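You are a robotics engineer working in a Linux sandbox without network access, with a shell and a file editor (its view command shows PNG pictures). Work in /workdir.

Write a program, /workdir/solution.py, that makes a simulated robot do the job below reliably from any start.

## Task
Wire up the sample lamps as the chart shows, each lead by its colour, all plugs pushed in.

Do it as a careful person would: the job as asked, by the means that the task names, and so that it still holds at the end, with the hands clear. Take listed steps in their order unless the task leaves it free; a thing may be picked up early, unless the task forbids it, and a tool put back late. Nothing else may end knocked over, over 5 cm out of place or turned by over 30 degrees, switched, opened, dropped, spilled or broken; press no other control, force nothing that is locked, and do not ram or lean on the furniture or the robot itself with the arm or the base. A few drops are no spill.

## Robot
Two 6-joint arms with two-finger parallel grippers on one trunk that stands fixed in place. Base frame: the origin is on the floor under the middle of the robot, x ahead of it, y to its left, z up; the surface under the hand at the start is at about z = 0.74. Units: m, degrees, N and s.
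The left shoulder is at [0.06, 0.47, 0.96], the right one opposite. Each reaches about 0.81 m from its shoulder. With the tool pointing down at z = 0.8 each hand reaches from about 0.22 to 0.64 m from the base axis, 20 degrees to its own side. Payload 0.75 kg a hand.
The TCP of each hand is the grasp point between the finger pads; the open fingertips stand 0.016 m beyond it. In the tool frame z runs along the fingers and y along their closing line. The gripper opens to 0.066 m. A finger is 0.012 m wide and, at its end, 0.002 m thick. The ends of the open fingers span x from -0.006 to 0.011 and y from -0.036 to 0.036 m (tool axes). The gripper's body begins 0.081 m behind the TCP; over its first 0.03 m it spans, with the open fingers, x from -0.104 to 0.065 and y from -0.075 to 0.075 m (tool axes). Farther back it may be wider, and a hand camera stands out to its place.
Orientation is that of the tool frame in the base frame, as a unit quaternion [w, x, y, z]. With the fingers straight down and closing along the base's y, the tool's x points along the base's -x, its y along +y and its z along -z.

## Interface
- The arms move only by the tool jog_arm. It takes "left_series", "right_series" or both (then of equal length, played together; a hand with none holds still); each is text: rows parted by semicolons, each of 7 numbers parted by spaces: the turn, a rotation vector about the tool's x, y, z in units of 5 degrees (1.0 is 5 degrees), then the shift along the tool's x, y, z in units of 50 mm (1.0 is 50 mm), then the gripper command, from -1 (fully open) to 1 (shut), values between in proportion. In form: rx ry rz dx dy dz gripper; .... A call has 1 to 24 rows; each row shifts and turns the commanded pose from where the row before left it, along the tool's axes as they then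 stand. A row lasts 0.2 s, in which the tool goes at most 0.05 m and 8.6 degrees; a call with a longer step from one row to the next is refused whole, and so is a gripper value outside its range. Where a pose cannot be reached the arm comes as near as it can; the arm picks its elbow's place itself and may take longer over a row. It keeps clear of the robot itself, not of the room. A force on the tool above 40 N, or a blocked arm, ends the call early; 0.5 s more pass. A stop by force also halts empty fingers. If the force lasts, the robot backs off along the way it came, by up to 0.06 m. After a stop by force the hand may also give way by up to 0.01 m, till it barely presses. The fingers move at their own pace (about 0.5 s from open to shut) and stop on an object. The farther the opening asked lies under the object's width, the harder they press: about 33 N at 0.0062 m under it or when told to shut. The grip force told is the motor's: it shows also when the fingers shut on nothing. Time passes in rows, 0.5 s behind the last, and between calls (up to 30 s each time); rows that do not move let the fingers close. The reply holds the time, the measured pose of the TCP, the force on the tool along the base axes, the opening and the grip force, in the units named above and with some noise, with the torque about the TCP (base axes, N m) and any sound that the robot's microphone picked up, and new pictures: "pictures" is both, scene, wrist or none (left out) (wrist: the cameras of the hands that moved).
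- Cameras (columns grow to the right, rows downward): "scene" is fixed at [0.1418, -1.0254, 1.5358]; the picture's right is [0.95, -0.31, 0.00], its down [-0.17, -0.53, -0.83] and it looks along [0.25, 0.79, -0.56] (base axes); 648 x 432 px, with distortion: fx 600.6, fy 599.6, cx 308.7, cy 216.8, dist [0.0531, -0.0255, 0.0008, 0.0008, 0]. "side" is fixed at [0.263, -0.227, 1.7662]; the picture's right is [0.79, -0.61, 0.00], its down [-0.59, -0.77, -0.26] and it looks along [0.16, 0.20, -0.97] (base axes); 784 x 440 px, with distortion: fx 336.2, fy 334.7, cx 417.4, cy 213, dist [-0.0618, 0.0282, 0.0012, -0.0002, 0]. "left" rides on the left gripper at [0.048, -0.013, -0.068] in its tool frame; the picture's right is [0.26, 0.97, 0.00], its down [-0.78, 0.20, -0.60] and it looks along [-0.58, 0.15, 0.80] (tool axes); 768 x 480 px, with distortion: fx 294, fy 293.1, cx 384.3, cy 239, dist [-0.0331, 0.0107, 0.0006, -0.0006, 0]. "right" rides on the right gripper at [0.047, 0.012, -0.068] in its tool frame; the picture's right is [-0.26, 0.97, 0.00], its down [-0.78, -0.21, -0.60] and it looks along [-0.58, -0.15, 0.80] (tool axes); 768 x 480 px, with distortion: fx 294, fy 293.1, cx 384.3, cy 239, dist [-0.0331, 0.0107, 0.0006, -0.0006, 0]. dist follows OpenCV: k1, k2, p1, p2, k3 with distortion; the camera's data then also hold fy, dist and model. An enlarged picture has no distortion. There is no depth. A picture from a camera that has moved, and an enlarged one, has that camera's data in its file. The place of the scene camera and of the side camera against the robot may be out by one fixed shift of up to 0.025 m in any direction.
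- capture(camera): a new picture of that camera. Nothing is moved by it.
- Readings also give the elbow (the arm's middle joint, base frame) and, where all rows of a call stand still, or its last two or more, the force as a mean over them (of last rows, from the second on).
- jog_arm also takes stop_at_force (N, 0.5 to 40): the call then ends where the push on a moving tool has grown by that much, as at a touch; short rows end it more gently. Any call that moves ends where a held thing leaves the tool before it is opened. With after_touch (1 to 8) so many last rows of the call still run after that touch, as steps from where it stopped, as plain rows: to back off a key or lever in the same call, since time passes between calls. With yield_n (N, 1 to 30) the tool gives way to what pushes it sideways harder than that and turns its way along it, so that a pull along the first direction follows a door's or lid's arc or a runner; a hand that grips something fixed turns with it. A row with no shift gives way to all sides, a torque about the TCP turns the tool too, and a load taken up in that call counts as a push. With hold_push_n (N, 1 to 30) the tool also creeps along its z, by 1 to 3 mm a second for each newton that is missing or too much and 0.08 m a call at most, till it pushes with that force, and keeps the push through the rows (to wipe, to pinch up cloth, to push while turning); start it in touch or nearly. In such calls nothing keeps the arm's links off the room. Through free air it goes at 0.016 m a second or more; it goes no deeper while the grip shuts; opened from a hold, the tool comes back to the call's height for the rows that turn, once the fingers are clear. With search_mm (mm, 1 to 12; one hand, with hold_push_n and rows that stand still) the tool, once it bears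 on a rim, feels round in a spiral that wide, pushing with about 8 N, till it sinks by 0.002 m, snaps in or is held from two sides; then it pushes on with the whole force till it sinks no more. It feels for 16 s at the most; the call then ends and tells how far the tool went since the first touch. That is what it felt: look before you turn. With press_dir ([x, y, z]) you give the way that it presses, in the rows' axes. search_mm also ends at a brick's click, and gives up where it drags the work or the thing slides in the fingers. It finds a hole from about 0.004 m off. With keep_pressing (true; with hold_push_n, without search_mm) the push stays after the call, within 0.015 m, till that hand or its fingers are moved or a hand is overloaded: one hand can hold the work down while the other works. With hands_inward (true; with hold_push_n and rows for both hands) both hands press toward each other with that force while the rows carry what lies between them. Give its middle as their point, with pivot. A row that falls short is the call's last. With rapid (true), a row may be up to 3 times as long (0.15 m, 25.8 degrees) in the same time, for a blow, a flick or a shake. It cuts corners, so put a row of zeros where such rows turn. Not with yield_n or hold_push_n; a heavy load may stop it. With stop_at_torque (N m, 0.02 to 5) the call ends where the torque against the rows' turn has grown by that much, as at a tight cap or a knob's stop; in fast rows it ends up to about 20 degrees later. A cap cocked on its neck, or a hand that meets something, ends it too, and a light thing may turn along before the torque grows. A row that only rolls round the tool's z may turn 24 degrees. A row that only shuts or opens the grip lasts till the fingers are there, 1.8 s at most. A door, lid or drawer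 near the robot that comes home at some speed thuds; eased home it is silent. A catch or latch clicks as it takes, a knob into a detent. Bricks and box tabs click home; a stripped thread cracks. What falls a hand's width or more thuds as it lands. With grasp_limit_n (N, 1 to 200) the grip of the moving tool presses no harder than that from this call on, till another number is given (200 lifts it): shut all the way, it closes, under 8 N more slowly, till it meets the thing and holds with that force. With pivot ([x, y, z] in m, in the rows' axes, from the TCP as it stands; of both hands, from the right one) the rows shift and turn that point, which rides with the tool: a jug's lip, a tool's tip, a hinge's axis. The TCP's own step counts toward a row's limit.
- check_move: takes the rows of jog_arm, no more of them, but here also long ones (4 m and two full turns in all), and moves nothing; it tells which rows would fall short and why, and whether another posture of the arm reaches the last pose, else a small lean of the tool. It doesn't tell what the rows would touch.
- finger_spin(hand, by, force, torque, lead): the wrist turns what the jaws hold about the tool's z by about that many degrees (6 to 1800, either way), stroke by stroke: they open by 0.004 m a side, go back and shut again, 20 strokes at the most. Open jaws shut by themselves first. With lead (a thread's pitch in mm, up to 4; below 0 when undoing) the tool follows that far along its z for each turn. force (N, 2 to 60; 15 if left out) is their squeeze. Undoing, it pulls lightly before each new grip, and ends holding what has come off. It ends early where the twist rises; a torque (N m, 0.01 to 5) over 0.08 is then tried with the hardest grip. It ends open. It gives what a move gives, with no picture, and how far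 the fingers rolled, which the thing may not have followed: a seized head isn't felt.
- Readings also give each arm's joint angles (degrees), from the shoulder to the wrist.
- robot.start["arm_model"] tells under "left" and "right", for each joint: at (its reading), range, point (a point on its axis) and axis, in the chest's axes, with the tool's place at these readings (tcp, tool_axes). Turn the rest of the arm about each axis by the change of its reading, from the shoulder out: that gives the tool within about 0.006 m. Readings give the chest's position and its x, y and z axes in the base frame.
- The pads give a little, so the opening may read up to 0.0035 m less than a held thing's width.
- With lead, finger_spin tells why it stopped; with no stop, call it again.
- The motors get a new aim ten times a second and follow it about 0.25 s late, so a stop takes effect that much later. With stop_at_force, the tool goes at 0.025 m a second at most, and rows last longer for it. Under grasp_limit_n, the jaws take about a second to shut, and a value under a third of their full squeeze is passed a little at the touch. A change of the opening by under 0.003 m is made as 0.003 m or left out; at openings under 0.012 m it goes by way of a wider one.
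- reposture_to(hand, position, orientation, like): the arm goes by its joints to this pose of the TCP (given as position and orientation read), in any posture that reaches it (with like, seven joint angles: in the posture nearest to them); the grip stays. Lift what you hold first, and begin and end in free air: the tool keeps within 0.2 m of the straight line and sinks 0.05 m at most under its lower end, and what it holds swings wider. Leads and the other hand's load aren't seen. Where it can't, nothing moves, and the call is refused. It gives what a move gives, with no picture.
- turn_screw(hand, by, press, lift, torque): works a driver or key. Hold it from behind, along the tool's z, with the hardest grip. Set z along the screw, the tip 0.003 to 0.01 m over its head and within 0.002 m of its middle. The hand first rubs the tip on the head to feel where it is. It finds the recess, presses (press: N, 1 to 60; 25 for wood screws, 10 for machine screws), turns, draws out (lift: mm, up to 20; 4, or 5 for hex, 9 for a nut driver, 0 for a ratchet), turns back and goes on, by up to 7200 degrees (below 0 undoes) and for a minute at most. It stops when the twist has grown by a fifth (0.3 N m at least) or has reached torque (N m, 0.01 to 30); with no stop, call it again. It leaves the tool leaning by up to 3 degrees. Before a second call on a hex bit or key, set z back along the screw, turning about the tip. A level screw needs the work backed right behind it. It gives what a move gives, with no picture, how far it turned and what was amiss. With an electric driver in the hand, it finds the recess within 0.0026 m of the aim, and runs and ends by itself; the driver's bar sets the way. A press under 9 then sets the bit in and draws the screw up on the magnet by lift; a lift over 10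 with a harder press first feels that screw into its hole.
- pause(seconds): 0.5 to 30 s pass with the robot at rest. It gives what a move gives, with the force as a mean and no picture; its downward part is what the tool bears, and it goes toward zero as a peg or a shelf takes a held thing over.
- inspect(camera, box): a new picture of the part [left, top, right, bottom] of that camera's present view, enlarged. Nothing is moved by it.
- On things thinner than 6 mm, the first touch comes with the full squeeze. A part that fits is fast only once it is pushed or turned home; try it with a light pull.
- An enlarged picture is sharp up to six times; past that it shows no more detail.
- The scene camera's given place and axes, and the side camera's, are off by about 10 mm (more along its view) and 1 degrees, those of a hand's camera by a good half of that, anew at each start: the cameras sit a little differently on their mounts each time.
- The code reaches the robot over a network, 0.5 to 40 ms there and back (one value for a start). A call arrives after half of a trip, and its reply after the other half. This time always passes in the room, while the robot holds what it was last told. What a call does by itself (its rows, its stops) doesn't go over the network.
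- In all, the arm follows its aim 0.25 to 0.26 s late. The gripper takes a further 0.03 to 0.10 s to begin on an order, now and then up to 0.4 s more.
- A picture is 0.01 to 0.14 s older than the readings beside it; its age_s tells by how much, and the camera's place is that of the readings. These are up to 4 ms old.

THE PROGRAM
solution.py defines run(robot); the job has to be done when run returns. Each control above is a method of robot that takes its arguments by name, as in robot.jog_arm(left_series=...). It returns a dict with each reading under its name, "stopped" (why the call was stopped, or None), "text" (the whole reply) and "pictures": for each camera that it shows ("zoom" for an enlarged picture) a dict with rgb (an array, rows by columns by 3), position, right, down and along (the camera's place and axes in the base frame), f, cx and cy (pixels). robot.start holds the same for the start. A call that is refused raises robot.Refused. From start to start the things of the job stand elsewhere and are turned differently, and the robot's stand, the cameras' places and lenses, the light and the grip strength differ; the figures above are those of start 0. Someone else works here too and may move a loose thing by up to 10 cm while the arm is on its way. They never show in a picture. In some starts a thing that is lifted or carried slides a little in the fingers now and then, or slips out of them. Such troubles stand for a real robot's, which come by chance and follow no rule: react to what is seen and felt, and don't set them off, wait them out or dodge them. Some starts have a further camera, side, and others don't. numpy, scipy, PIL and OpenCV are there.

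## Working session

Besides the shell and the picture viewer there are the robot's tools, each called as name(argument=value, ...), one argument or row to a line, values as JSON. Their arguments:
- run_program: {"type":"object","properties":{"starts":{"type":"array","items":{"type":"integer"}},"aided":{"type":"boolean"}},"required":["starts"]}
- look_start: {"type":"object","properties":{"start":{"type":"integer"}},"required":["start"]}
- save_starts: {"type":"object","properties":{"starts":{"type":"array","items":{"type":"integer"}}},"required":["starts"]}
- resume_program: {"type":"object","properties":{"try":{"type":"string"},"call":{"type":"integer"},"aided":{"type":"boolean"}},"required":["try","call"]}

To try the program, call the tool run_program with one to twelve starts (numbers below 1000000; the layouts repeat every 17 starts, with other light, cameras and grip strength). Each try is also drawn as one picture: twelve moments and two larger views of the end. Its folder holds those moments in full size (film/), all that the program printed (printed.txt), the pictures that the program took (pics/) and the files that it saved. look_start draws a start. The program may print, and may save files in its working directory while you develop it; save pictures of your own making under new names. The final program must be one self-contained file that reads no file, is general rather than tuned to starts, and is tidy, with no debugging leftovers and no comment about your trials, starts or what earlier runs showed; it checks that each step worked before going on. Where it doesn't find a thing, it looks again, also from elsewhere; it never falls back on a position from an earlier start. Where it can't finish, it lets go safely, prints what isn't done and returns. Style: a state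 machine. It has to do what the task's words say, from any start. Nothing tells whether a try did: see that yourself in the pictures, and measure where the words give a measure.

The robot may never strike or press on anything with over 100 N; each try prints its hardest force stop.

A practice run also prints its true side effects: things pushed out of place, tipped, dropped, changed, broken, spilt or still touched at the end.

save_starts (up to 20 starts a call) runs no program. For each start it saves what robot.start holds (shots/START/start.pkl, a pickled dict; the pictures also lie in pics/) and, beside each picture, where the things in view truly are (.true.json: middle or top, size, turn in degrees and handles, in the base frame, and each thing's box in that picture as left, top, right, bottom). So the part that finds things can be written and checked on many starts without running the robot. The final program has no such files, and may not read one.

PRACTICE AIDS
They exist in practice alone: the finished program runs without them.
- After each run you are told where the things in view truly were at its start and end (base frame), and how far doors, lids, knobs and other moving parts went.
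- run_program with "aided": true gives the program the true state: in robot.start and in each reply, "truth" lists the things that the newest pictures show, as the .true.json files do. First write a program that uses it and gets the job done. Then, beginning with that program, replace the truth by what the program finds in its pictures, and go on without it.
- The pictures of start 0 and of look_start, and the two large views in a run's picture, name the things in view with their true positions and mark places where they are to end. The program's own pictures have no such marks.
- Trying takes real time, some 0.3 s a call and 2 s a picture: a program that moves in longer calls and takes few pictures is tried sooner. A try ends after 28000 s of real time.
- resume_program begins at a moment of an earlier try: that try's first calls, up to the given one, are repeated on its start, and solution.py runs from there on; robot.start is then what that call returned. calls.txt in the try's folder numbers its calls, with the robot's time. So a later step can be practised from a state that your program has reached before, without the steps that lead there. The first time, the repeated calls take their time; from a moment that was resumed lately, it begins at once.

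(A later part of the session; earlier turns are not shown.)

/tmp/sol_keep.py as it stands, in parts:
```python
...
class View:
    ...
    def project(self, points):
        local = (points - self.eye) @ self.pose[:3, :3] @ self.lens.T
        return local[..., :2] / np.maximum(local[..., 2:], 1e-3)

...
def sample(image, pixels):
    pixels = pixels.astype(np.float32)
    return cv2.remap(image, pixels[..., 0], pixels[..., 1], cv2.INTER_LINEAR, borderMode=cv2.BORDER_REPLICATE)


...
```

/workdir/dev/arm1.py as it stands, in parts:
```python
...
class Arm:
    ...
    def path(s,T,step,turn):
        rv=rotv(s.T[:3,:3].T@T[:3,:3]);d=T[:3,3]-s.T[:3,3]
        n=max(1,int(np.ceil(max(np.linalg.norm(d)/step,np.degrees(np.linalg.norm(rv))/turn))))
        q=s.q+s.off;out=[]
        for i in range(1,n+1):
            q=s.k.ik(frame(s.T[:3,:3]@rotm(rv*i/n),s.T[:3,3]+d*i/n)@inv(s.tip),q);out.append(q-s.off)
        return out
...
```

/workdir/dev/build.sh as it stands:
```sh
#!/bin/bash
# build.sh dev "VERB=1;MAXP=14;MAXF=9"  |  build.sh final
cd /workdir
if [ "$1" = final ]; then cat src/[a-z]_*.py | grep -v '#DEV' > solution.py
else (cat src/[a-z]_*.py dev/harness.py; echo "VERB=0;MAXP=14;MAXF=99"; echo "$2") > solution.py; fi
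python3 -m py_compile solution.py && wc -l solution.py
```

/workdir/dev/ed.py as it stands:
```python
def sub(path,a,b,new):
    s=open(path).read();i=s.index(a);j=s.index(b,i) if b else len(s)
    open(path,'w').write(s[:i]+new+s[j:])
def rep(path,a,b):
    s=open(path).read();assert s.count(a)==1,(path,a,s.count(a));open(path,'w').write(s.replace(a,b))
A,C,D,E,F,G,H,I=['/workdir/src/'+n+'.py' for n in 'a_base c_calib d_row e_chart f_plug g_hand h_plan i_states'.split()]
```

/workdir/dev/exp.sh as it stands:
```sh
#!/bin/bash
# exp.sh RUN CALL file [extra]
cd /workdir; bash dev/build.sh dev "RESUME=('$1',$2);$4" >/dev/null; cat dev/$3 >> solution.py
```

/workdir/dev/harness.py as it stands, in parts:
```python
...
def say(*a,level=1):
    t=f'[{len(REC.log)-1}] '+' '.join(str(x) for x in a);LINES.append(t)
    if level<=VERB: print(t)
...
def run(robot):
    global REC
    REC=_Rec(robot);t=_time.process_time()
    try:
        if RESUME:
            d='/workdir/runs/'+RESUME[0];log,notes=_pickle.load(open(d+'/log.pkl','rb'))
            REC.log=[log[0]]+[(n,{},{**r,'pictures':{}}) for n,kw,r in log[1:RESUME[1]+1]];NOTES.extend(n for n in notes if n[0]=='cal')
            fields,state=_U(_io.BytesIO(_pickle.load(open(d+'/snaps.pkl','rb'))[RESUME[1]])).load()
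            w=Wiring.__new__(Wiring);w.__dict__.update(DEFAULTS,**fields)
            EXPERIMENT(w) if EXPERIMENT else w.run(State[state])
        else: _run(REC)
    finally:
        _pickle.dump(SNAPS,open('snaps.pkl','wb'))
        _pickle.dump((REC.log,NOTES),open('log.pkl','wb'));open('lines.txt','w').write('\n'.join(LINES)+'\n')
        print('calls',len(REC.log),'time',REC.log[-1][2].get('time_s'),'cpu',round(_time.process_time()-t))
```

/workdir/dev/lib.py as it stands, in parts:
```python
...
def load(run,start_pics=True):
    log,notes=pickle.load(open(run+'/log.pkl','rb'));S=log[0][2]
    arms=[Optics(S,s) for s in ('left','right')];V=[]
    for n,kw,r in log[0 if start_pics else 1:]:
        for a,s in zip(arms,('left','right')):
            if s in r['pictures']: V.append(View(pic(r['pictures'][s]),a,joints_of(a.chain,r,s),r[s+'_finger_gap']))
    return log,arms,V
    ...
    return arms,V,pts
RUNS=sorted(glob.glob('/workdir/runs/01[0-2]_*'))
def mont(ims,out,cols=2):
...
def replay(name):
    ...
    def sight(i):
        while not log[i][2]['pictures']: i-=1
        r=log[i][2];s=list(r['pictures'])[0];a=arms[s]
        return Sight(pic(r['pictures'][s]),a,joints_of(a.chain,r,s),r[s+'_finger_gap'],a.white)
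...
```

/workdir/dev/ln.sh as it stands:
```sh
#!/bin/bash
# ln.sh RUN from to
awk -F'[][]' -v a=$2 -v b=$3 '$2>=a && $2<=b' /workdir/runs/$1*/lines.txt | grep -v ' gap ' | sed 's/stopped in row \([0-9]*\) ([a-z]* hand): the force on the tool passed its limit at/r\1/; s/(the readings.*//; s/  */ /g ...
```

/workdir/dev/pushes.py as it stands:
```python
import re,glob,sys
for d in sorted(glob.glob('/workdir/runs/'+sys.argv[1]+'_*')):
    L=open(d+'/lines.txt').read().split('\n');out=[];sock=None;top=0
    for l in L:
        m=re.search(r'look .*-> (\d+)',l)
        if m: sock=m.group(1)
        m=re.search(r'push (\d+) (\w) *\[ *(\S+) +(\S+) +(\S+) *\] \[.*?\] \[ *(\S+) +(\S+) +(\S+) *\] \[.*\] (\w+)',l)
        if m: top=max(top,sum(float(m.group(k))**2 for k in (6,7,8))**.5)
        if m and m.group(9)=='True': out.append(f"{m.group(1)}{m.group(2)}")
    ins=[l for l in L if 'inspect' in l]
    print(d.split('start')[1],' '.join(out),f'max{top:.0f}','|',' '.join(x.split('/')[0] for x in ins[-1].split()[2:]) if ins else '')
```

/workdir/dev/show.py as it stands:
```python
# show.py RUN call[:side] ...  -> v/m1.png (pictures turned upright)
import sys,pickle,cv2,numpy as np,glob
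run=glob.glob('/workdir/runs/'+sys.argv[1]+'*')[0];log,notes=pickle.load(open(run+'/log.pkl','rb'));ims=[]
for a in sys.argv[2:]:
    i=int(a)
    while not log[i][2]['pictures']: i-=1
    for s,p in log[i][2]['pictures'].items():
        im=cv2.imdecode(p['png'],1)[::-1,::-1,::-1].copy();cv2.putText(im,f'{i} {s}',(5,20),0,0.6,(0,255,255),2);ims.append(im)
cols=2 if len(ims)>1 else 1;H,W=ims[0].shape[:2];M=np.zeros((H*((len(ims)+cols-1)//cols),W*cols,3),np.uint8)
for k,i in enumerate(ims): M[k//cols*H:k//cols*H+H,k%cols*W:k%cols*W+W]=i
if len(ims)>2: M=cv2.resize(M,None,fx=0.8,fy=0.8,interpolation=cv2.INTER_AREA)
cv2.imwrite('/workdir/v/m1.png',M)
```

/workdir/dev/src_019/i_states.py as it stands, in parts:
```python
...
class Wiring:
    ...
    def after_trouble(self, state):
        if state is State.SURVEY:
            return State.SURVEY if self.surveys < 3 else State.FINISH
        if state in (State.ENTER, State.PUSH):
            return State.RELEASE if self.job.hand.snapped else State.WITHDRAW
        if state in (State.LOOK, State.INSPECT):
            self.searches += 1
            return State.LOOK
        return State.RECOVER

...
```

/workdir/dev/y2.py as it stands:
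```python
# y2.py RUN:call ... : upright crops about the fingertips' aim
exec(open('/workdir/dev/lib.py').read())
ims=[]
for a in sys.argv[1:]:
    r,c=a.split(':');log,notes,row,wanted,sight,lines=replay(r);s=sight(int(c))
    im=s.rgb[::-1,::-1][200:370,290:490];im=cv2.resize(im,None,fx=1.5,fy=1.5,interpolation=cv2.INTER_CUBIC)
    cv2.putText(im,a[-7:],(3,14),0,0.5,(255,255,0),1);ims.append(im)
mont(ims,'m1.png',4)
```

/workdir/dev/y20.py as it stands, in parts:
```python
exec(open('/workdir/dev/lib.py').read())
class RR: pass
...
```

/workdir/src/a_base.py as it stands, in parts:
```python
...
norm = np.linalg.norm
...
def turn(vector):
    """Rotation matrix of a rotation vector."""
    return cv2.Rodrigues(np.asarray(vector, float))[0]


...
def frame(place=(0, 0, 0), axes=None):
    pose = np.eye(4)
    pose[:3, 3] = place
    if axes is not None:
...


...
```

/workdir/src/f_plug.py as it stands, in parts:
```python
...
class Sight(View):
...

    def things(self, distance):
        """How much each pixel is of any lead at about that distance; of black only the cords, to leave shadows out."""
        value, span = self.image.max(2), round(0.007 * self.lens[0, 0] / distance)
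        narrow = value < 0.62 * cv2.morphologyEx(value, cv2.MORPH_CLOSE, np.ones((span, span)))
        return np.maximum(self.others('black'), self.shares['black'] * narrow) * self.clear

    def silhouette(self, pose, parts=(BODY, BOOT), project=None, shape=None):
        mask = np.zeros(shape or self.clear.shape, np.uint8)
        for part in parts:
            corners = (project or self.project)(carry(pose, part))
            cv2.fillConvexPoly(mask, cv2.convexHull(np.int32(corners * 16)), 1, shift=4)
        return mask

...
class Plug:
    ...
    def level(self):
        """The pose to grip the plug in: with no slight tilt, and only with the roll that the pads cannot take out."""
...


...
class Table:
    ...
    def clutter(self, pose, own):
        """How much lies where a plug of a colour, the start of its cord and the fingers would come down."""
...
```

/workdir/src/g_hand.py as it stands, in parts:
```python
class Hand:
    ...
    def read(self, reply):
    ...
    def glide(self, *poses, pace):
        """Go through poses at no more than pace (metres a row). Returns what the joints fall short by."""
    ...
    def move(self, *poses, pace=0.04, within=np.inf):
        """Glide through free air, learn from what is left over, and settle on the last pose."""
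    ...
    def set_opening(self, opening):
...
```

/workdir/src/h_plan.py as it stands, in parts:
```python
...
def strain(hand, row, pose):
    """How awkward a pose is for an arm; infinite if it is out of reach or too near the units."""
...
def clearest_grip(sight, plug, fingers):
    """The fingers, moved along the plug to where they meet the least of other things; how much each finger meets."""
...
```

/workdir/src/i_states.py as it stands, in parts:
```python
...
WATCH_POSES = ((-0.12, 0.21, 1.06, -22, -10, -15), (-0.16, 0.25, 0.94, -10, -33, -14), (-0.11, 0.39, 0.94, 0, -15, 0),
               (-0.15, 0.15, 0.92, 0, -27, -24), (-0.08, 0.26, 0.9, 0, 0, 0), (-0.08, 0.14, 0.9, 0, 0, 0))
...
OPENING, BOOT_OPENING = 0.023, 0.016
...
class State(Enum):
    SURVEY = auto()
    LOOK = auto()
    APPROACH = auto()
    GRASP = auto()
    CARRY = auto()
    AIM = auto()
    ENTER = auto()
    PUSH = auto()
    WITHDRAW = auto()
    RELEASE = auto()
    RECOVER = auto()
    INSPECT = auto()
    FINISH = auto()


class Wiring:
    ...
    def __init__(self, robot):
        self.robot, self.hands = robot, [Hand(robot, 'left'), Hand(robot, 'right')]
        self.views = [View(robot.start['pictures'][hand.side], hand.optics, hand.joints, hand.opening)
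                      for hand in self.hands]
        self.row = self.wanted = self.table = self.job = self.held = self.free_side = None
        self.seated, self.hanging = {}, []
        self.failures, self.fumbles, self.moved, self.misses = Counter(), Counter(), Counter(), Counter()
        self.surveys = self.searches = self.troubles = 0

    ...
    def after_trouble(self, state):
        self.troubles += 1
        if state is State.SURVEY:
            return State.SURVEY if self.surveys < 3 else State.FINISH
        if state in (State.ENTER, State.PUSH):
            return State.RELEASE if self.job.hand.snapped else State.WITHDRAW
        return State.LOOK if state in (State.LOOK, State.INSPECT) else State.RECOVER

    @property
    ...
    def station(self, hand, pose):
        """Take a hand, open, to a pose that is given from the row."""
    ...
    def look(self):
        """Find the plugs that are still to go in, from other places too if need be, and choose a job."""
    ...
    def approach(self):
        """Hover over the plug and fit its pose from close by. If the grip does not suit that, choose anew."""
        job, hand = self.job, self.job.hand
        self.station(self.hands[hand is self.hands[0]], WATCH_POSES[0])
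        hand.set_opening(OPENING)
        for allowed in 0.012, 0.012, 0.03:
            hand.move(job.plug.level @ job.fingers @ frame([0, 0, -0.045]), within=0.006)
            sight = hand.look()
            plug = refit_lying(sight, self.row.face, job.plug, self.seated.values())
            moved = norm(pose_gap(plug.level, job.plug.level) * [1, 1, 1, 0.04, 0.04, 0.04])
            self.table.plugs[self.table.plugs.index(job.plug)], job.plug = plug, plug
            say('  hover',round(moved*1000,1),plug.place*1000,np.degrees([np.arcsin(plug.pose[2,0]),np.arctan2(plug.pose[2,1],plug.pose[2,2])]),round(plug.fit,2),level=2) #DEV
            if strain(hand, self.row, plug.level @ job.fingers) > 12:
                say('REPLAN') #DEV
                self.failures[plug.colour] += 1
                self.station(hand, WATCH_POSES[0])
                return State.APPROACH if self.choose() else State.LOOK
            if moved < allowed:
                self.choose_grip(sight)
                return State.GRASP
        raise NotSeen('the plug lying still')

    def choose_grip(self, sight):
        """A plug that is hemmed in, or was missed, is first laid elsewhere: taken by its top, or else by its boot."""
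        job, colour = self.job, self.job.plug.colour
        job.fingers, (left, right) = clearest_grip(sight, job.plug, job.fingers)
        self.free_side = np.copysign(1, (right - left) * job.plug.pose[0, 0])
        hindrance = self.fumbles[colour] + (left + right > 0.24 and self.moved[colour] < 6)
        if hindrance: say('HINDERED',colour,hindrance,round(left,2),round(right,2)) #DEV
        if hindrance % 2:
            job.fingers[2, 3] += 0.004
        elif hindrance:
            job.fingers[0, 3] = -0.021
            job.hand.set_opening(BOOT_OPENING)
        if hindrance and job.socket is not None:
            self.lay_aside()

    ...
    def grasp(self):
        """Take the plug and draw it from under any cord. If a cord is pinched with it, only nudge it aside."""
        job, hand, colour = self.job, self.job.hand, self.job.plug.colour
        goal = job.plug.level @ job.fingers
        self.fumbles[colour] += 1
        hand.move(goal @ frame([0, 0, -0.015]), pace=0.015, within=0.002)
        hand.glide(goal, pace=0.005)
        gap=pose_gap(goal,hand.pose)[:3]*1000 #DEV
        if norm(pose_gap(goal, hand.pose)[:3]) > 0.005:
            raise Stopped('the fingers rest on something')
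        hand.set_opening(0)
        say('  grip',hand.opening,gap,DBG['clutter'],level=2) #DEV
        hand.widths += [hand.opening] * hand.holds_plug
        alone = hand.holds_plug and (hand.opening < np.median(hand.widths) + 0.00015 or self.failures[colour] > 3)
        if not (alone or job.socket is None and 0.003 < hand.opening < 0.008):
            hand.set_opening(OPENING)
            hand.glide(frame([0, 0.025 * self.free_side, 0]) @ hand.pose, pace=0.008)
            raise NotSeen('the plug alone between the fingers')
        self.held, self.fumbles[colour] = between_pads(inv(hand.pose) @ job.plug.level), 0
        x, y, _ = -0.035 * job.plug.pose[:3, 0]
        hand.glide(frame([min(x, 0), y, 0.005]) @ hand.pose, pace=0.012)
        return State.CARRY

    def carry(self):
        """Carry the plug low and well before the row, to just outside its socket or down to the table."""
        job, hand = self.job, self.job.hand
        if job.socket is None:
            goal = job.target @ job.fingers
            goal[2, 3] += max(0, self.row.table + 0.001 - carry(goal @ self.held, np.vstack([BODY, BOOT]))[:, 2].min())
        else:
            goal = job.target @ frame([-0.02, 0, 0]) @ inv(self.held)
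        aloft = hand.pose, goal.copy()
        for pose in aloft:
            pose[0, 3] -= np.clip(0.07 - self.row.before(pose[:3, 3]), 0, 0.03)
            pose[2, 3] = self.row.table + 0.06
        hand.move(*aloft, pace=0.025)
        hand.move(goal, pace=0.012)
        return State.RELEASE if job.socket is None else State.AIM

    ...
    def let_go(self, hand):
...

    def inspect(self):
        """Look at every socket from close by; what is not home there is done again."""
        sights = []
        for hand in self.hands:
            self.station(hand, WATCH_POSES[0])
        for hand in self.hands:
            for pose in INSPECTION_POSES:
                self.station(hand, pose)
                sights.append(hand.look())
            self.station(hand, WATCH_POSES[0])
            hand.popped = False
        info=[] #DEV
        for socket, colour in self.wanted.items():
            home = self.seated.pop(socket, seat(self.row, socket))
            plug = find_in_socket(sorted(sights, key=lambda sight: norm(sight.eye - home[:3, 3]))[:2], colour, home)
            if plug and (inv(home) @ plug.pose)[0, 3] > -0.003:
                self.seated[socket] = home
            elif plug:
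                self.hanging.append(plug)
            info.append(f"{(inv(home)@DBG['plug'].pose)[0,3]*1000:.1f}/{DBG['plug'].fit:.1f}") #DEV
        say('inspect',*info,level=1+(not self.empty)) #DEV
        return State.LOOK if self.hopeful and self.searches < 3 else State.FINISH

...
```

```bash
cd /workdir && grep -E 'look|leads|HIND' runs/036_start194/lines.txt | sed 's/  */ /g' | sed -n 14,40p | cut -c1-110; echo; grep -E 'look|leads|HIND' runs/036_start197/lines.txt | sed 's/  */ /g' | sed -n 18,50p | cut -c1-110; python3 dev/y2.py 036_start197:375 036_start197:384 036_start188:407 036_start191:358 036_start191:346 036_start197:399 036_start197:144 036_start191:473
```

```text
[167] leads gre16/0 blu18/1 pur19/0 red22/1P yel28/0
[192] look 9/9 right green [ 452.2 -243.7 746.9] 7 -> 12 [ 486. -310.1] 0.1
[192] leads gre8/0 blu17/1 pur19/0 red22/1P yel26.5/0
[217] look 8/8 right blue [ 404.2 -150. 746.9] -39 -> 9 [ 488. -128.2] 0.0
[217] leads blu16/0 pur19/0 red22/1P yel25/0
[240] look 7/7 right blue [ 372. -190.4 746.9] -38 -> 11 [ 486.4 -270.1] 0.1
[240] leads blu8/0 pur19/0 red22/1P yel23.5/0
[264] look 6/6 right yellow [ 428.3 -415.8 746.9] -5 -> 8 [488.4 -88.2] 0.5
[264] leads yel16/0 pur19/0 red22/1P
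[288] look 5/5 right yellow [ 377.9 -379.2 746.9] -77 -> 10 [ 487.2 -200.2] 0.2
[288] leads yel8/0 pur19/0 red22/1P
[311] look 4/4 left purple [454.3 14.7 746.9] -11 -> 5 [490.1 58.5] 0.2
[311] leads pur19/0 red22/1P
[334] look 3/3 right purple [444.7 -36.4 746.9] -11 -> 7 [488.9 -48.3] 0.2
[334] leads pur11/0 red20/0P
[360] look 2/2 left red [409. 61.4 746.9] -34 -> 3 [491.2 163.4] 0.1
[360] leads red16/0
[414] look 1/1 left red [381.1 18.6 746.9] -44 -> 6 [489.3 -8.3] 0.2
[414] leads red8/0
[448] look 1/1 left purple [385.9 113.1 748.1] 16 -> 5 [490.1 58.5] 0.1
[448] leads pur8/0

[218] leads blu16/0 pur19/0 red20/0P yel25/0
[244] look 7/7 right blue [406. -37.8 746.9] 24 -> 9 [496.3 -27.1] 0.1
[244] leads blu8/0 pur19/0 red20/0P yel23.5/0
[269] look 6/6 left purple [472. 60. 746.9] -31 -> 5 [498. 160.2] 0.1
[269] leads pur19/0 red20/0P yel22/0
[295] look 4/5 left red [400.4 171.8 747. ] -10 -> None [381.9 211.2] 0.3
[295] leads pur9/1 yel17/1 red18/0
[299] HINDERED red 1 0.0 0.33
[314] look 5/5 left purple [448.9 13.1 746.7] -32 -> 7 [497. 53.] 0.1
[314] leads pur11/0 yel17/1 red20/0P
[342] look 4/4 left red [384. 212. 747.] -2 -> 3 [498.9 265.1] 0.1
[342] leads red16/0 yel16/0
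[371] look 3/3 left red [420.2 153.7 747. ] 8 -> 6 [497.4 93.1] 0.1
[371] leads red8/0 yel16/0
[396] look 2/2 right yellow [ 398.7 -312.3 746.9] -7 -> 8 [496.7 12.9] 0.6
[396] leads yel16/0
[421] look 1/1 right yellow [ 380. -279.1 747.1] -80 -> 10 [495.7 -99. ] 0.2
[421] leads yel8/0
```

View /workdir/v/m1.png

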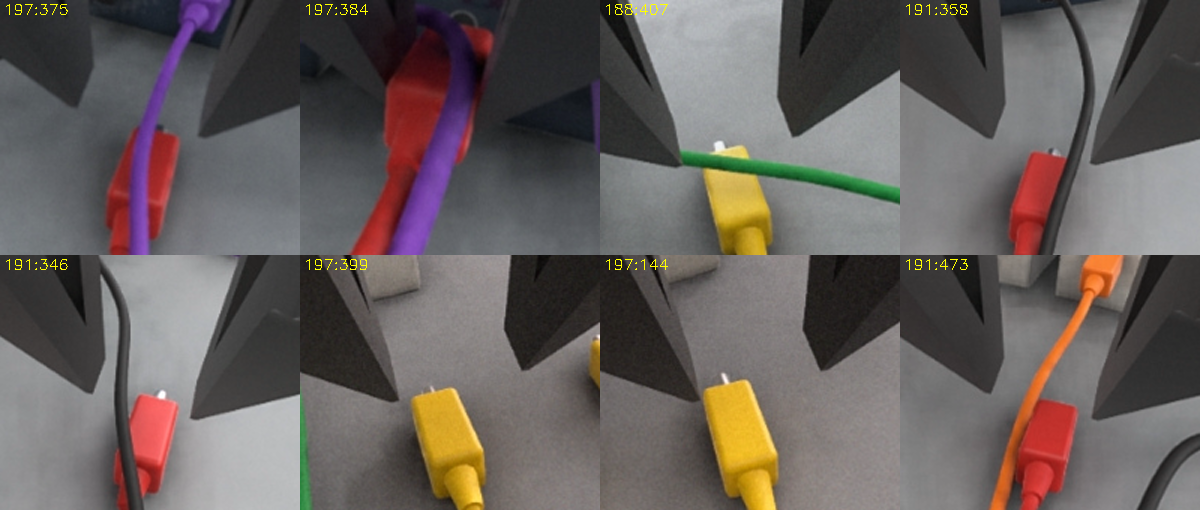

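```bash
cd /workdir && cat > dev/x4.py <<'E'
def EXPERIMENT(w):
    h=w.hands[0];low=h.pose
    def tell(t): say(t,h.pose[:3,3]*1000,h.force,h.opening,level=0)
    try: w.station(h,WATCH_POSES[0])
    except Stopped as t: say('stop',str(t)[:400],level=0)
    tell('stopped')
    pull=h.force/norm(h.force)
    swing=np.cross(h.pose[:3,2],pull);say('swing',np.degrees(np.arcsin(norm(swing))),level=0)
    for share in (1,0.7,0.4,0):
        pose=frame(h.pose[:3,3]+0.02*pull*[0,1,0],turn(share*swing)@h.pose[:3,:3])
        if np.isfinite(strain(h,w.row,pose)): break
    say('share',share,level=0)
    try:
        h.move(pose,pace=0.02);h.look();tell('turned')
        h.move(pose@frame([0,0,-0.06]),pace=0.01);h.look();tell('drawn')
        w.station(h,WATCH_POSES[0]);h.look();tell('watch')
    except Stopped as t: say('stop',str(t)[:90],level=0);h.look()
E
bash dev/exp.sh 036_start194 395 x4.py VERB=2
```

```text
(no output)
```

resume_program(
  try="036_start194",
  call=395,
)

```text
start 194: the program ran to its end; ended at 791 s after 9 calls; force stops 1, the hardest at 42 N; side effects: none; picture: runs/038_start194/film.png
truly, at the start (base frame, m): red lead middle [0.312, 0.104, 0.742]; red plug middle [0.415, 0.067, 0.747], turned -123.0 degrees; red plug middle [0.387, 0.023, 0.747], turned -123.0 degrees; orange lead middle [0.322, 0.278, 0.742]; orange plug middle [0.425, 0.317, 0.747], turned -83.0 degrees; orange plug middle [0.431, 0.265, 0.747], turned -83.0 degrees; blue lead middle [0.313, -0.099, 0.742]; blue plug middle [0.413, -0.145, 0.747], turned -129.0 degrees; blue plug middle [0.38, -0.185, 0.747], turned -129.0 degrees; green lead middle [0.35, -0.237, 0.742]; green plug middle [0.46, -0.236, 0.747], turned -103.0 degrees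; green plug middle [0.449, -0.286, 0.747], turned -103.0 degrees; yellow lead middle [0.285, -0.384, 0.742]; yellow plug middle [0.391, -0.355, 0.747], turned -88.0 degrees; yellow plug middle [0.393, -0.407, 0.747], turned -88.0 degrees; purple lead middle [0.354, 0.015, 0.743]
truly, at the end (base frame, m): red lead middle [0.356, 0.143, 0.749]; red plug middle [0.495, 0.17, 0.769], turned -90.0 degrees; red plug middle [0.387, 0.023, 0.747], turned -133.0 degrees; orange lead middle [0.39, 0.241, 0.752]; orange plug middle [0.495, 0.275, 0.769], turned -90.0 degrees; orange plug middle [0.495, 0.21, 0.769], turned -90.0 degrees; blue lead middle [0.394, -0.192, 0.754]; blue plug middle [0.496, -0.122, 0.77], turned -90.0 degrees; blue plug middle [0.496, -0.264, 0.77], turned -90.0 degrees; green lead middle [0.39, -0.338, 0.755]; green plug middle [0.496, -0.304, 0.77], turned -90.0 degrees; green plug middle [0.496, -0.369, 0.77], turned -90.0 degrees; yellow lead middle [0.391, -0.139, 0.754]; yellow plug middle [0.495, -0.082, 0.769], turned -90.0 degrees; yellow plug middle [0.496, -0.194, 0.77], turned -90.0 degrees; purple lead middle [0.42, 0.064, 0.782]
[396] stop stopped in row 4 (left hand): the force on the tool passed its limit at 42 N (the readings are from after the stop); the commanded pose is now the measured one
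[396] stopped [429.1 166.7 838.8] [ 5.1 -9.2 -2.8] 0.066
[396] swing 73.73820905843932
[396] share 1
[399] turned [431.3 152.4 838.9] [ 7.4 -2.6 -7.3] 0.066
[401] drawn [402.2 191.7 871.6] [ 7.7 -4.5 -7.6] 0.066
[404] watch [ 381.   210.3 1054.6] [-12.4   6.4  -7.2] 0.066
calls 405 time 790.7 cpu 1
```

```bash
cd /workdir && python3 dev/show.py 038_start194 399 401 404
```

```text
(no output)
```

View /workdir/v/m1.png

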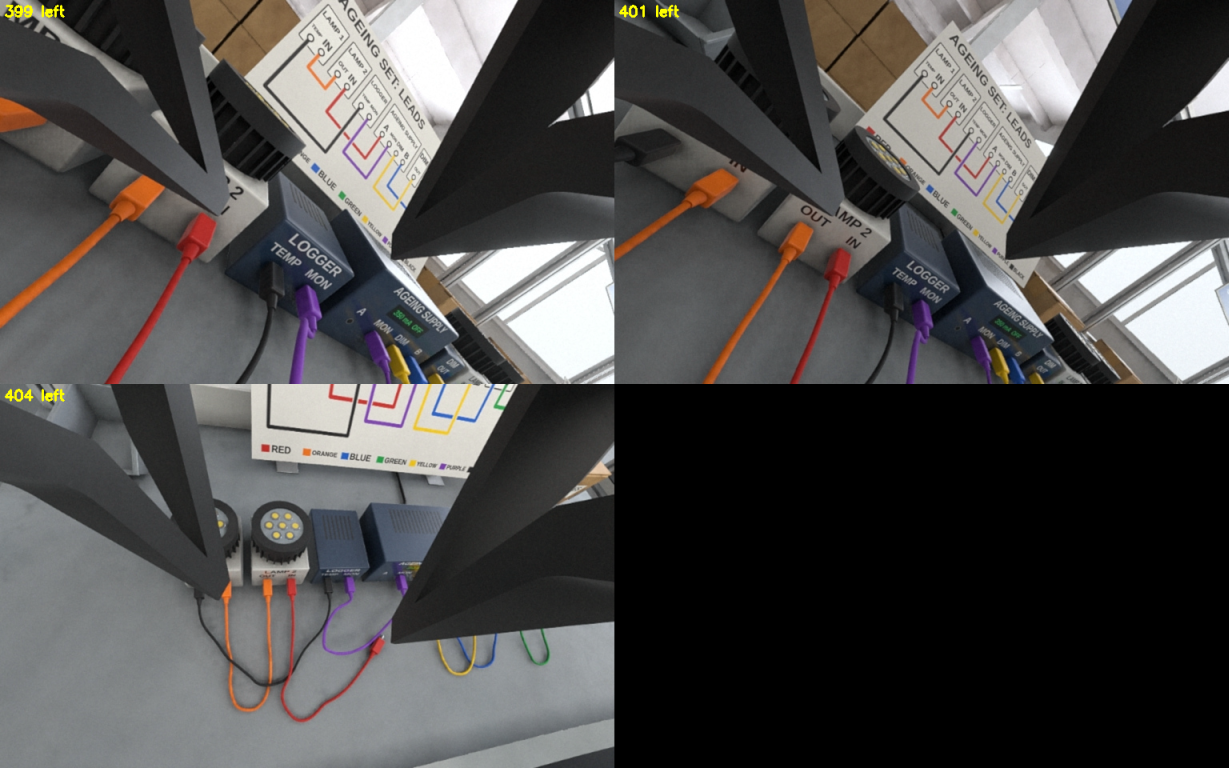

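```bash
cd /workdir && cat > dev/x4.py <<'E'
def EXPERIMENT(w):
    job=w.job;h=job.hand;goal=job.plug.level@job.fingers;hover=goal@frame([0,0,-0.045])
    def tell(t): say(t,h.pose[:3,3]*1000,h.force,h.opening,level=0)
    side=1
    h.move(goal@frame([0,0,-0.015]),pace=0.015,within=0.002);h.glide(goal,pace=0.005);tell('down')
    aside=frame([0,0.025*side,0])@goal
    h.glide(aside,pace=0.008);tell('aside')
    h.move(aside@frame([0,0,-0.045]));h.look()
    up=frame([0,0,0.012])@aside
    h.move(up,within=0.001);tell('up');h.look()
    h.glide(frame([0,-0.03*side,0])@up,pace=0.006);tell('back');h.look()
    h.move(hover);h.look()
E
bash dev/exp.sh 036_start194 363 x4.py VERB=2
```

```text
(no output)
```

resume_program(
  try="036_start194",
  call=363,
)

```text
start 194: the program ran to its end; ended at 729 s after 12 calls; force stops 0; side effects: none; picture: runs/039_start194/film.png
truly, at the start (base frame, m): red lead middle [0.312, 0.104, 0.742]; red plug middle [0.415, 0.067, 0.747], turned -123.0 degrees; red plug middle [0.387, 0.023, 0.747], turned -123.0 degrees; orange lead middle [0.322, 0.278, 0.742]; orange plug middle [0.425, 0.317, 0.747], turned -83.0 degrees; orange plug middle [0.431, 0.265, 0.747], turned -83.0 degrees; blue lead middle [0.313, -0.099, 0.742]; blue plug middle [0.413, -0.145, 0.747], turned -129.0 degrees; blue plug middle [0.38, -0.185, 0.747], turned -129.0 degrees; green lead middle [0.35, -0.237, 0.742]; green plug middle [0.46, -0.236, 0.747], turned -103.0 degrees; green plug middle [0.449, -0.286, 0.747], turned -103.0 degrees; yellow lead middle [0.285, -0.384, 0.742]; yellow plug middle [0.391, -0.355, 0.747], turned -88.0 degrees; yellow plug middle [0.393, -0.407, 0.747], turned -88.0 degrees;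 purple lead middle [0.354, 0.015, 0.743]
truly, at the end (base frame, m): red lead middle [0.312, 0.105, 0.742]; red plug middle [0.416, 0.07, 0.747], turned -124.0 degrees; red plug middle [0.387, 0.023, 0.747], turned -123.0 degrees; orange lead middle [0.39, 0.241, 0.752]; orange plug middle [0.495, 0.275, 0.769], turned -90.0 degrees; orange plug middle [0.495, 0.21, 0.769], turned -90.0 degrees; blue lead middle [0.394, -0.192, 0.754]; blue plug middle [0.496, -0.122, 0.77], turned -90.0 degrees; blue plug middle [0.496, -0.264, 0.77], turned -90.0 degrees; green lead middle [0.39, -0.338, 0.755]; green plug middle [0.496, -0.304, 0.77], turned -90.0 degrees; green plug middle [0.496, -0.369, 0.77], turned -90.0 degrees; yellow lead middle [0.391, -0.139, 0.754]; yellow plug middle [0.495, -0.082, 0.769], turned -90.0 degrees; yellow plug middle [0.496, -0.194, 0.77], turned -90.0 degrees; purple lead middle [0.393, 0.008, 0.754]
[365] down [409.6  60.7 745.3] [-6.4  8.7  4.3] 0.0228
[366] aside [410.9  84.1 744.9] [ 7.2 -9.4 -6.3] 0.0228
[370] up [408.5  86.4 756.3] [-5.3  8.3  4.4] 0.0228
[372] back [410.7  58.2 755.5] [-7.  10.4  2.9] 0.0224
calls 376 time 729.1 cpu 1
```

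```bash
cd /workdir && python3 dev/y2.py 039_start194:368 039_start194:371 039_start194:373 039_start194:375
```

```text
(no output)
```

View /workdir/v/m1.png

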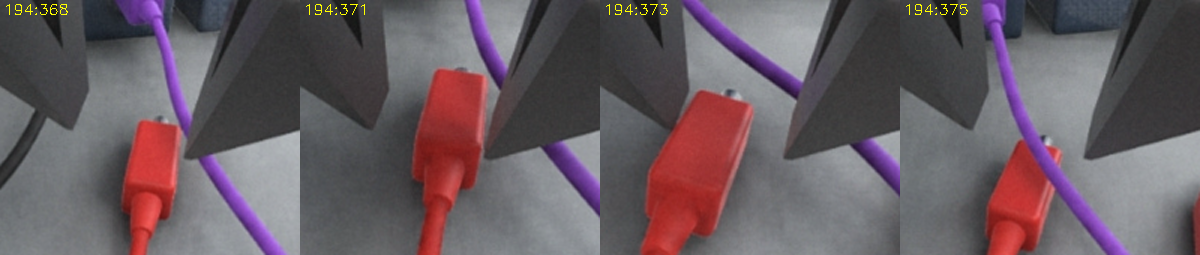

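```bash
cd /workdir && cp -r src dev/src_036 && python3 - <<'E'
exec(open('dev/ed.py').read())
sub(F,"    def things(self, distance):","    def silhouette",'''    def things(self, distance, but=None):
        """How much each pixel is of a lead at about that distance; of black only the cords, to leave shadows out."""
        value, span = self.image.max(2), round(0.007 * self.lens[0, 0] / distance)
        narrow = value < 0.62 * cv2.morphologyEx(value, cv2.MORPH_CLOSE, np.ones((span, span)))
        shares = {**self.shares, 'black': self.shares['black'] * narrow}
        return np.max([share for colour, share in shares.items() if colour != but], 0) * self.clear

''')
open(H,'a').write('''

def covering(sight, plug, fingers):
    """How much other leads cover the left and the right half of a plug, between the fingers."""
    half = np.array(list(product(fingers[0, 3] + np.linspace(-0.008, 0.008, 9), np.linspace(0, 0.009, 7), [0.009])))
    halves = carry(plug.level, [half, half * [1, -1, 1]])
    return sample(sight.things(plug.distance, plug.colour), sight.project(halves)).mean(1)
''')
rep(I,"    GRASP = auto()\n","    GRASP = auto()\n    NUDGE = auto()\n")
rep(I,"    RECOVER = auto()\n","    RECOVER = auto()\n    UNHOOK = auto()\n")
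rep(I,"self.held = self.free_side = None","self.held = self.free_side = self.covered = None")
rep(I,"        return State.LOOK if state in (State.LOOK, State.INSPECT) else State.RECOVER\n","""        if state in (State.LOOK, State.INSPECT):
            return State.UNHOOK
        return State.LOOK if state is State.UNHOOK else State.RECOVER
""")
sub(I,"        job.fingers, (left, right) = clearest_grip","        if hindrance % 2:",'''        job.fingers, clutter = clearest_grip(sight, job.plug, job.fingers)
        cover = covering(sight, job.plug, job.fingers)
        left, right = clutter + cover
        self.free_side = np.copysign(1, (right - left) * job.plug.pose[0, 0])
        hemmed_in = clutter.sum() > 0.24 and self.moved[colour] < 6
        self.covered = cover.sum() > 0.25 and not hemmed_in and self.moved[colour] < 6
        hindrance = self.fumbles[colour] + hemmed_in
        if hindrance or self.covered: say('HINDERED',colour,hindrance,clutter*100,cover*100) #DEV
''')
rep(I,'''        """Take the plug and draw it from under any cord. If a cord is pinched with it, only nudge it aside."""''','''        """Take the plug, unless a cord would be taken with it, and draw it from under whatever crosses it."""''')
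rep(I,"        hand.set_opening(0)\n        say('  grip'","        if self.covered:\n            self.fumbles[colour] -= 1\n            return State.NUDGE\n        hand.set_opening(0)\n        say('  grip'")
sub(I,"            hand.set_opening(OPENING)\n            hand.glide(frame([0, 0.025","        self.held, self.fumbles",'''            self.failures[colour] += 1
            say('PINCH',hand.opening) #DEV
            return State.NUDGE
''')
rep(I,"    def carry(self):",'''    def nudge(self):
        """Push the plug aside with an open finger; a cord that runs along it springs back."""
        hand = self.job.hand
        self.moved[self.job.plug.colour] += self.covered
        hand.set_opening(OPENING)
        hand.glide(frame([0, 0.028 * self.free_side, 0]) @ hand.pose, pace=0.008)
        self.let_go(hand)
        return State.LOOK

    def carry(self):''')
rep(I,"    def inspect(self):",'''    def unhook(self):
        """Free an empty hand that was stopped: a cord slides off the fingers once they point the way it pulls."""
        for hand in self.hands:
            pull = hand.force / max(norm(hand.force), 1)
            place, axes = hand.pose[:3, 3] + pull * [0, 0.02, 0], hand.pose[:3, :3]
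            poses = [frame(place, turn(share * np.cross(axes[:, 2], pull)) @ axes) for share in (0.85, 0.6, 0.3)]
            poses = [pose for pose in poses if np.isfinite(strain(hand, self.row, pose))]
            if hand.adrift and poses:
                hand.move(poses[0], poses[0] @ frame([0, 0, -0.05]), pace=0.015)
        return State.LOOK

    def inspect(self):''')
E
sed -n '/def choose_grip/,/def carry/p' src/i_states.py; python3 dev/pushes.py 036 | cut -c1-200; bash dev/ln.sh 036_start192 425 445
```

```text
    def choose_grip(self, sight):
        """A plug that is hemmed in, or was missed, is first laid elsewhere: taken by its top, or else by its boot."""
        job, colour = self.job, self.job.plug.colour
        job.fingers, clutter = clearest_grip(sight, job.plug, job.fingers)
        cover = covering(sight, job.plug, job.fingers)
        left, right = clutter + cover
        self.free_side = np.copysign(1, (right - left) * job.plug.pose[0, 0])
        hemmed_in = clutter.sum() > 0.24 and self.moved[colour] < 6
        self.covered = cover.sum() > 0.25 and not hemmed_in and self.moved[colour] < 6
        hindrance = self.fumbles[colour] + hemmed_in
        if hindrance or self.covered: say('HINDERED',colour,hindrance,clutter*100,cover*100) #DEV
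        if hindrance % 2:
            job.fingers[2, 3] += 0.004
        elif hindrance:
            job.fingers[0, 3] = -0.021
            job.hand.set_opening(BOOT_OPENING)
        if hindrance and job.socket is not None:
            self.lay_aside()

    def lay_aside(self):
        """Change the job to laying its plug on a free spot near the socket, or else back where it lay."""
        back = replace(self.job, target=self.job.plug.level, socket=None)
        self.job = laying([self.job], self.row, self.table, self.job.target[1, 3] + ASIDE) or back

    def grasp(self):
        """Take the plug, unless a cord would be taken with it, and draw it from under whatever crosses it."""
        job, hand, colour = self.job, self.job.hand, self.job.plug.colour
        goal = job.plug.level @ job.fingers
        self.fumbles[colour] += 1
        hand.move(goal @ frame([0, 0, -0.015]), pace=0.015, within=0.002)
        hand.glide(goal, pace=0.005)
        gap=pose_gap(goal,hand.pose)[:3]*1000 #DEV
        if norm(pose_gap(goal, hand.pose)[:3]) > 0.005:
            raise Stopped('the fingers rest on something')
        if self.covered:
            self.fumbles[colour] -= 1
            return State.NUDGE
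        hand.set_opening(0)
        say('  grip',hand.opening,gap,DBG['clutter'],level=2) #DEV
        hand.widths += [hand.opening] * hand.holds_plug
        alone = hand.holds_plug and (hand.opening < np.median(hand.widths) + 0.00015 or self.failures[colour] > 3)
        if not (alone or job.socket is None and 0.003 < hand.opening < 0.008):
            self.failures[colour] += 1
            say('PINCH',hand.opening) #DEV
            return State.NUDGE
        self.held, self.fumbles[colour] = between_pads(inv(hand.pose) @ job.plug.level), 0
        x, y, _ = -0.035 * job.plug.pose[:3, 0]
        hand.glide(frame([min(x, 0), y, 0.005]) @ hand.pose, pace=0.012)
        return State.CARRY

    def nudge(self):
        """Push the plug aside with an open finger; a cord that runs along it springs back."""
        hand = self.job.hand
        self.moved[self.job.plug.colour] += self.covered
        hand.set_opening(OPENING)
        hand.glide(frame([0, 0.028 * self.free_side, 0]) @ hand.pose, pace=0.008)
        self.let_go(hand)
        return State.LOOK

    def carry(self):
188 18F 18F 18E 18E 14F 22E 22E 18F 14F 22E 14E 18F 18E 18E max31 | -1.6 -0.8 -0.8 -0.7 0.0 -0.9 -0.6 -0.4 -0.8 -0.2 0.1 0.1 -0.2 0.2
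190 18F 22E 18E 22E 18E 18E 28E 18E 22E 14F 18E 18E 22E 22E max35 | 0.1 -0.5 -0.8 -0.6 -0.2 -0.7 -0.8 -0.8 -2.1 -0.2 -0.3 0.1 0.5 0.5
191 22E 18F 22E 18F 18F 18F 14E 18F 14E 22E 18E 18E 18F 18E max32 | -0.1 -0.3 -0.7 -0.1 0.4 -0.8 0.4 -0.3 -0.2 0.1 -0.0 -0.3 0.2 -0.1
192 18F 18F 18E 18F 22E 22E 22E 22E 14E 18F 25E 18E 18E max32 | -0.8 -0.6 -0.5 -0.1 0.2 -0.6 -0.6 -0.5 -0.8 -0.4 -0.7 -0.4 0.4 0.3
193 18E 22E 18F 18F 18F 14E 18F 18F 18E 18E 18F 18E 18E 14F max31 | -0.3 -0.9 -0.8 -0.4 0.7 -0.6 -0.2 -0.2 0.1 -0.2 -0.0 -0.5 -0.2 -0.3
194 22E 14F 18E 22E 25E 18F 18E 22E 14E 18F 18E 25E 25E 18E 18E max37 | -0.3 -0.9 -1.3 -0.7 1.3 -0.3 -0.2 -0.6 -0.6 0.2 0.2 0.6 0.5 0.7
196 18E 18F 18F 22E 14E 18F 22E 18E 22E 14E 22E 18E 22E 18E max32 | 0.2 -0.3 -0.5 0.0 0.7 -0.1 -0.5 -0.2 0.4 -0.1 -0.2 -0.3 -0.8 -0.6
197 18E 18F 22E 18F 18F 14F 18E 14E 18E 18E 18F 22E 22E 18E max39 | -0.2 -1.2 -0.7 0.1 0.3 -0.1 -0.5 -1.6 -0.6 0.0 0.2 0.5 0.3 0.4
199 18F 18F 22E 14F 25E 18F 14F 14E 18E 18E 14F 18E 14F 18E max29 | 0.2 -1.0 -0.4 0.4 0.3 0.1 -0.6 -0.1 -0.3 0.4 0.1 0.0 -0.5 -0.1
[427] held [0.3 -0. 0.2] [0.2 -0. -0.3] 0.92 0.92
[431] push enter F [-7.6 0.2 -0.5] [-0.3 -1.4 -0.2] [-16.1 -16.3 3. ] [0. 0. 0.] False
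[432] push 8 E [-5.9 -0.1 -0.5] [-0.6 -1.9 0.2] [-20.8 -14.8 2.3] [-13.2 -4.6 7. ] False
[433] push 14 E [-3.7 -0.5 -1.1] [-0.9 -2.6 0.5] [-9.3 9.6 8.3] [-19.3 -4.7 6.9] False
[434] push 18 E [-2.6 -1.3 0. ] [-0.9 -2.7 1.1] [-23.8 -5. -9.9] [-0.6 22.8 -5.7] False
[435] TROUBLE PUSH Stopped('r4 40 N 
[441] look 1/1 right yellow [394.1 -326.1 746.2] -73 -> 10 [494.5 -147.1] 0.2
[441] leads yel8/0
[444] hover 4.8 [394.4 -327.7 746.5] [-6.4 2.7] 1.0
```

```bash
cd /workdir && cat > dev/y7.py <<'E'
# cords over the plug at hover
exec(open('/workdir/dev/lib.py').read())
import io
class U(pickle.Unpickler):
    def persistent_load(s,i): return None if i in('robot','view') else globals()[i.split()[1]]
out=[]
for run in sorted(glob.glob('/workdir/runs/'+sys.argv[1]+'_*')):
    if not os.path.exists(run+'/log.pkl') or not os.path.exists(run+'/snaps.pkl'): continue
    name=run.split('/')[-1];log,notes,row,wanted,sight,lines=replay(name);S=pickle.load(open(run+'/snaps.pkl','rb'));n=0
    for k in sorted(S):
        try: f,st=U(io.BytesIO(S[k])).load()
        except Exception as e: continue
        if st=='GRASP':
            j=f['job'];s=sight(k);n+=1
            out.append((covering(s,j.plug,j.fingers),name,k,j.plug.colour,clearest_grip(s,j.plug,j.fingers)[1]))
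    print(name,n,end='; ')
print(len(out))
for o in sorted(out,key=lambda o:-o[0].sum())[:25]: print(*o)
E
python3 dev/y7.py '0[13][1369]'
```

```text
031_start155 7; 031_start159 8; 036_start188 23; 036_start190 18; 036_start191 25; 036_start192 20; 036_start193 19; 036_start194 17; 036_start196 26; 036_start197 17; 036_start199 19; 039_start194 0; 199
[0.48 0.12] 036_start194 363 red [0.04 0.09]
[0.39 0.16] 036_start197 375 red [0. 0.]
[0.37 0.  ] 036_start191 473 red [0.41 0.  ]
[0.01 0.31] 036_start191 358 red [0.   0.03]
[0.03 0.26] 036_start188 407 yellow [0.   0.04]
[0.26 0.  ] 036_start191 346 red [0.07 0.  ]
[0.08 0.09] 036_start197 144 yellow [0.13 0.  ]
[0.   0.16] 036_start188 416 yellow [0.   0.12]
[0.03 0.1 ] 036_start197 399 yellow [0.06 0.  ]
[0.08 0.  ] 036_start191 510 red [0.07 0.  ]
[0.08 0.  ] 036_start196 447 blue [0.08 0.  ]
[0.07 0.  ] 036_start193 194 red [0.06 0.  ]
[0.   0.07] 036_start197 299 red [0.  0.2]
[0.06 0.  ] 036_start194 243 blue [0.17 0.  ]
[0.06 0.  ] 036_start197 425 yellow [0. 0.]
[0.06 0.  ] 036_start190 214 red [0.04 0.  ]
[0.06 0.  ] 036_start190 437 yellow [0.11 0.  ]
[0.   0.06] 036_start196 495 blue [0.23 0.27]
[0.   0.05] 036_start197 158 yellow [0. 0.]
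[0.05 0.  ] 036_start190 316 green [0.06 0.  ]
[0.05 0.  ] 036_start197 272 purple [0.03 0.  ]
[0.05 0.  ] 036_start188 429 yellow [0. 0.]
[0.05 0.  ] 036_start196 301 blue [0.07 0.  ]
[0.05 0.  ] 036_start197 172 green [0.09 0.  ]
[0.05 0.  ] 036_start194 337 purple [0.12 0.  ]
```

```bash
cd /workdir && grep inspect runs/036_start188/lines.txt runs/036_start196/lines.txt | cut -c1-200; python3 - <<'E'
import pickle,subprocess,cv2,numpy as np
ims=[]
for r in ('188','196'):
    log,_=pickle.load(open(f'runs/036_start{r}/log.pkl','rb'))
    idx=[i for i,l in enumerate(log) if l[2]['pictures']][-2:]
    for i in idx:
        for s,p in log[i][2]['pictures'].items(): ims.append(cv2.imdecode(p['png'],1)[::-1,::-1,::-1])
cv2.imwrite('v/m1.png',cv2.resize(np.vstack([np.hstack(ims[:2]),np.hstack(ims[2:])]),None,fx=.8,fy=.8,interpolation=cv2.INTER_AREA))
E
```

```text
runs/036_start188/lines.txt:[500] inspect -1.6/0.9 -0.8/1.0 -0.8/1.0 -0.7/1.0 0.0/0.7 -0.9/1.0 -0.6/1.0 -0.4/1.0 -0.8/1.0 -0.2/1.0 0.1/1.0 0.1/1.0 -0.2/1.0 0.2/0.9
runs/036_start196/lines.txt:[537] inspect 0.2/0.9 -0.3/1.0 -0.5/1.0 0.0/1.0 0.7/0.8 -0.1/1.0 -0.5/1.0 -0.2/1.0 0.4/1.0 -0.1/1.0 -0.2/1.0 -0.3/1.0 -0.8/1.0 -0.6/1.0
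```

View /workdir/v/m1.png

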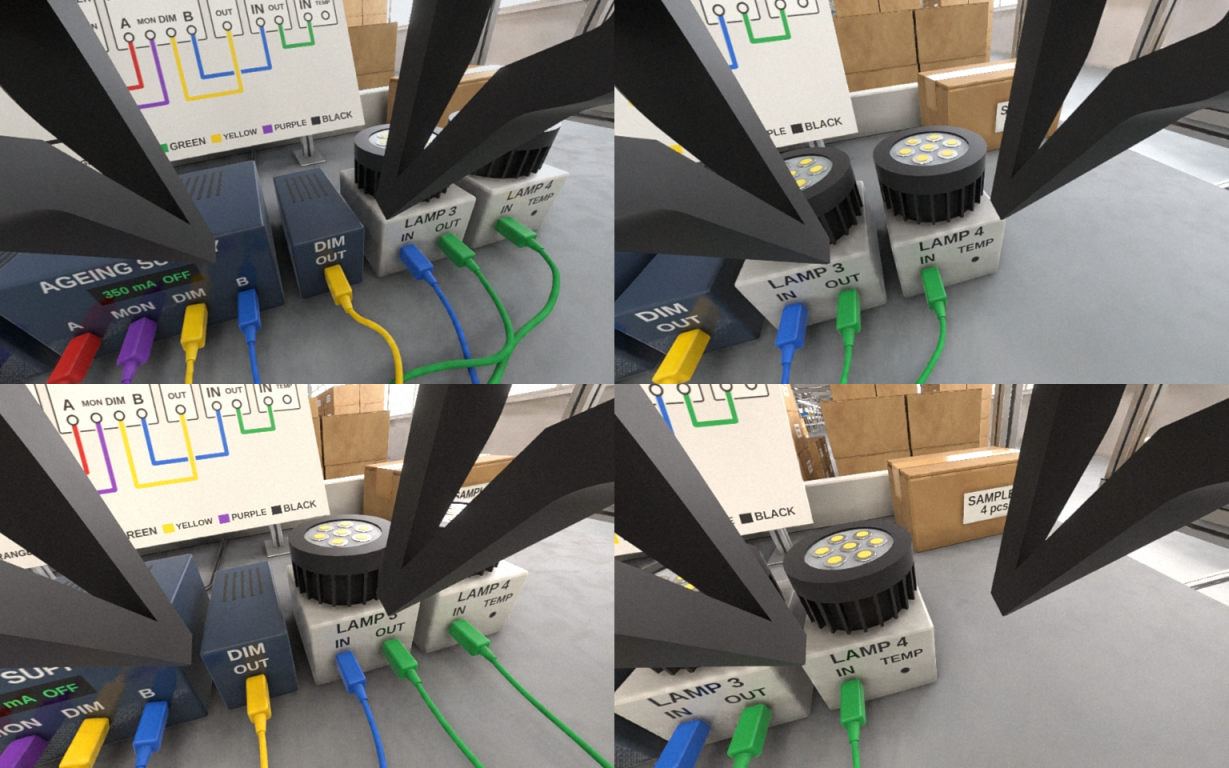

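```bash
cd /workdir && echo > dev/x0.py && bash dev/exp.sh 036_start194 360 x0.py "VERB=1;MAXP=99"
```

```text
(no output)
```

resume_program(
  try="036_start194",
  call=360,
)

```text
start 194: the program ran to its end; ended at 884 s after 94 calls; force stops 0; side effects: none; picture: runs/040_start194/film.png
truly, at the start (base frame, m): red lead middle [0.312, 0.104, 0.742]; red plug middle [0.415, 0.067, 0.747], turned -123.0 degrees; red plug middle [0.387, 0.023, 0.747], turned -123.0 degrees; orange lead middle [0.322, 0.278, 0.742]; orange plug middle [0.425, 0.317, 0.747], turned -83.0 degrees; orange plug middle [0.431, 0.265, 0.747], turned -83.0 degrees; blue lead middle [0.313, -0.099, 0.742]; blue plug middle [0.413, -0.145, 0.747], turned -129.0 degrees; blue plug middle [0.38, -0.185, 0.747], turned -129.0 degrees; green lead middle [0.35, -0.237, 0.742]; green plug middle [0.46, -0.236, 0.747], turned -103.0 degrees; green plug middle [0.449, -0.286, 0.747], turned -103.0 degrees; yellow lead middle [0.285, -0.384, 0.742]; yellow plug middle [0.391, -0.355, 0.747], turned -88.0 degrees; yellow plug middle [0.393, -0.407, 0.747], turned -88.0 degrees; purple lead middle [0.354, 0.015, 0.743]
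truly, at the end (base frame, m): red lead middle [0.397, 0.084, 0.754]; red plug middle [0.496, 0.17, 0.77], turned -90.0 degrees; red plug middle [0.495, -0.002, 0.769], turned -90.0 degrees; orange lead middle [0.39, 0.241, 0.752]; orange plug middle [0.495, 0.275, 0.769], turned -90.0 degrees; orange plug middle [0.495, 0.21, 0.769], turned -90.0 degrees; blue lead middle [0.394, -0.192, 0.754]; blue plug middle [0.496, -0.122, 0.77], turned -90.0 degrees; blue plug middle [0.496, -0.264, 0.77], turned -90.0 degrees; green lead middle [0.39, -0.338, 0.755]; green plug middle [0.496, -0.304, 0.77], turned -90.0 degrees; green plug middle [0.496, -0.369, 0.77], turned -90.0 degrees; yellow lead middle [0.391, -0.139, 0.754]; yellow plug middle [0.495, -0.082, 0.769], turned -90.0 degrees; yellow plug middle [0.496, -0.194, 0.77], turned -90.0 degrees; purple lead middle [0.392, 0.01, 0.753]
[363] HINDERED red 0 [5.5 8.7] [48.3 12.5]
[374] HINDERED red 1 [ 5.9 32. ] [41.9 28.2]
[377] PINCH 0.0136
[386] HINDERED red 1 [2.5 0. ] [5.5 1.6]
All leads are plugged in as the chart shows.
calls 455 time 884.2 cpu 7
```

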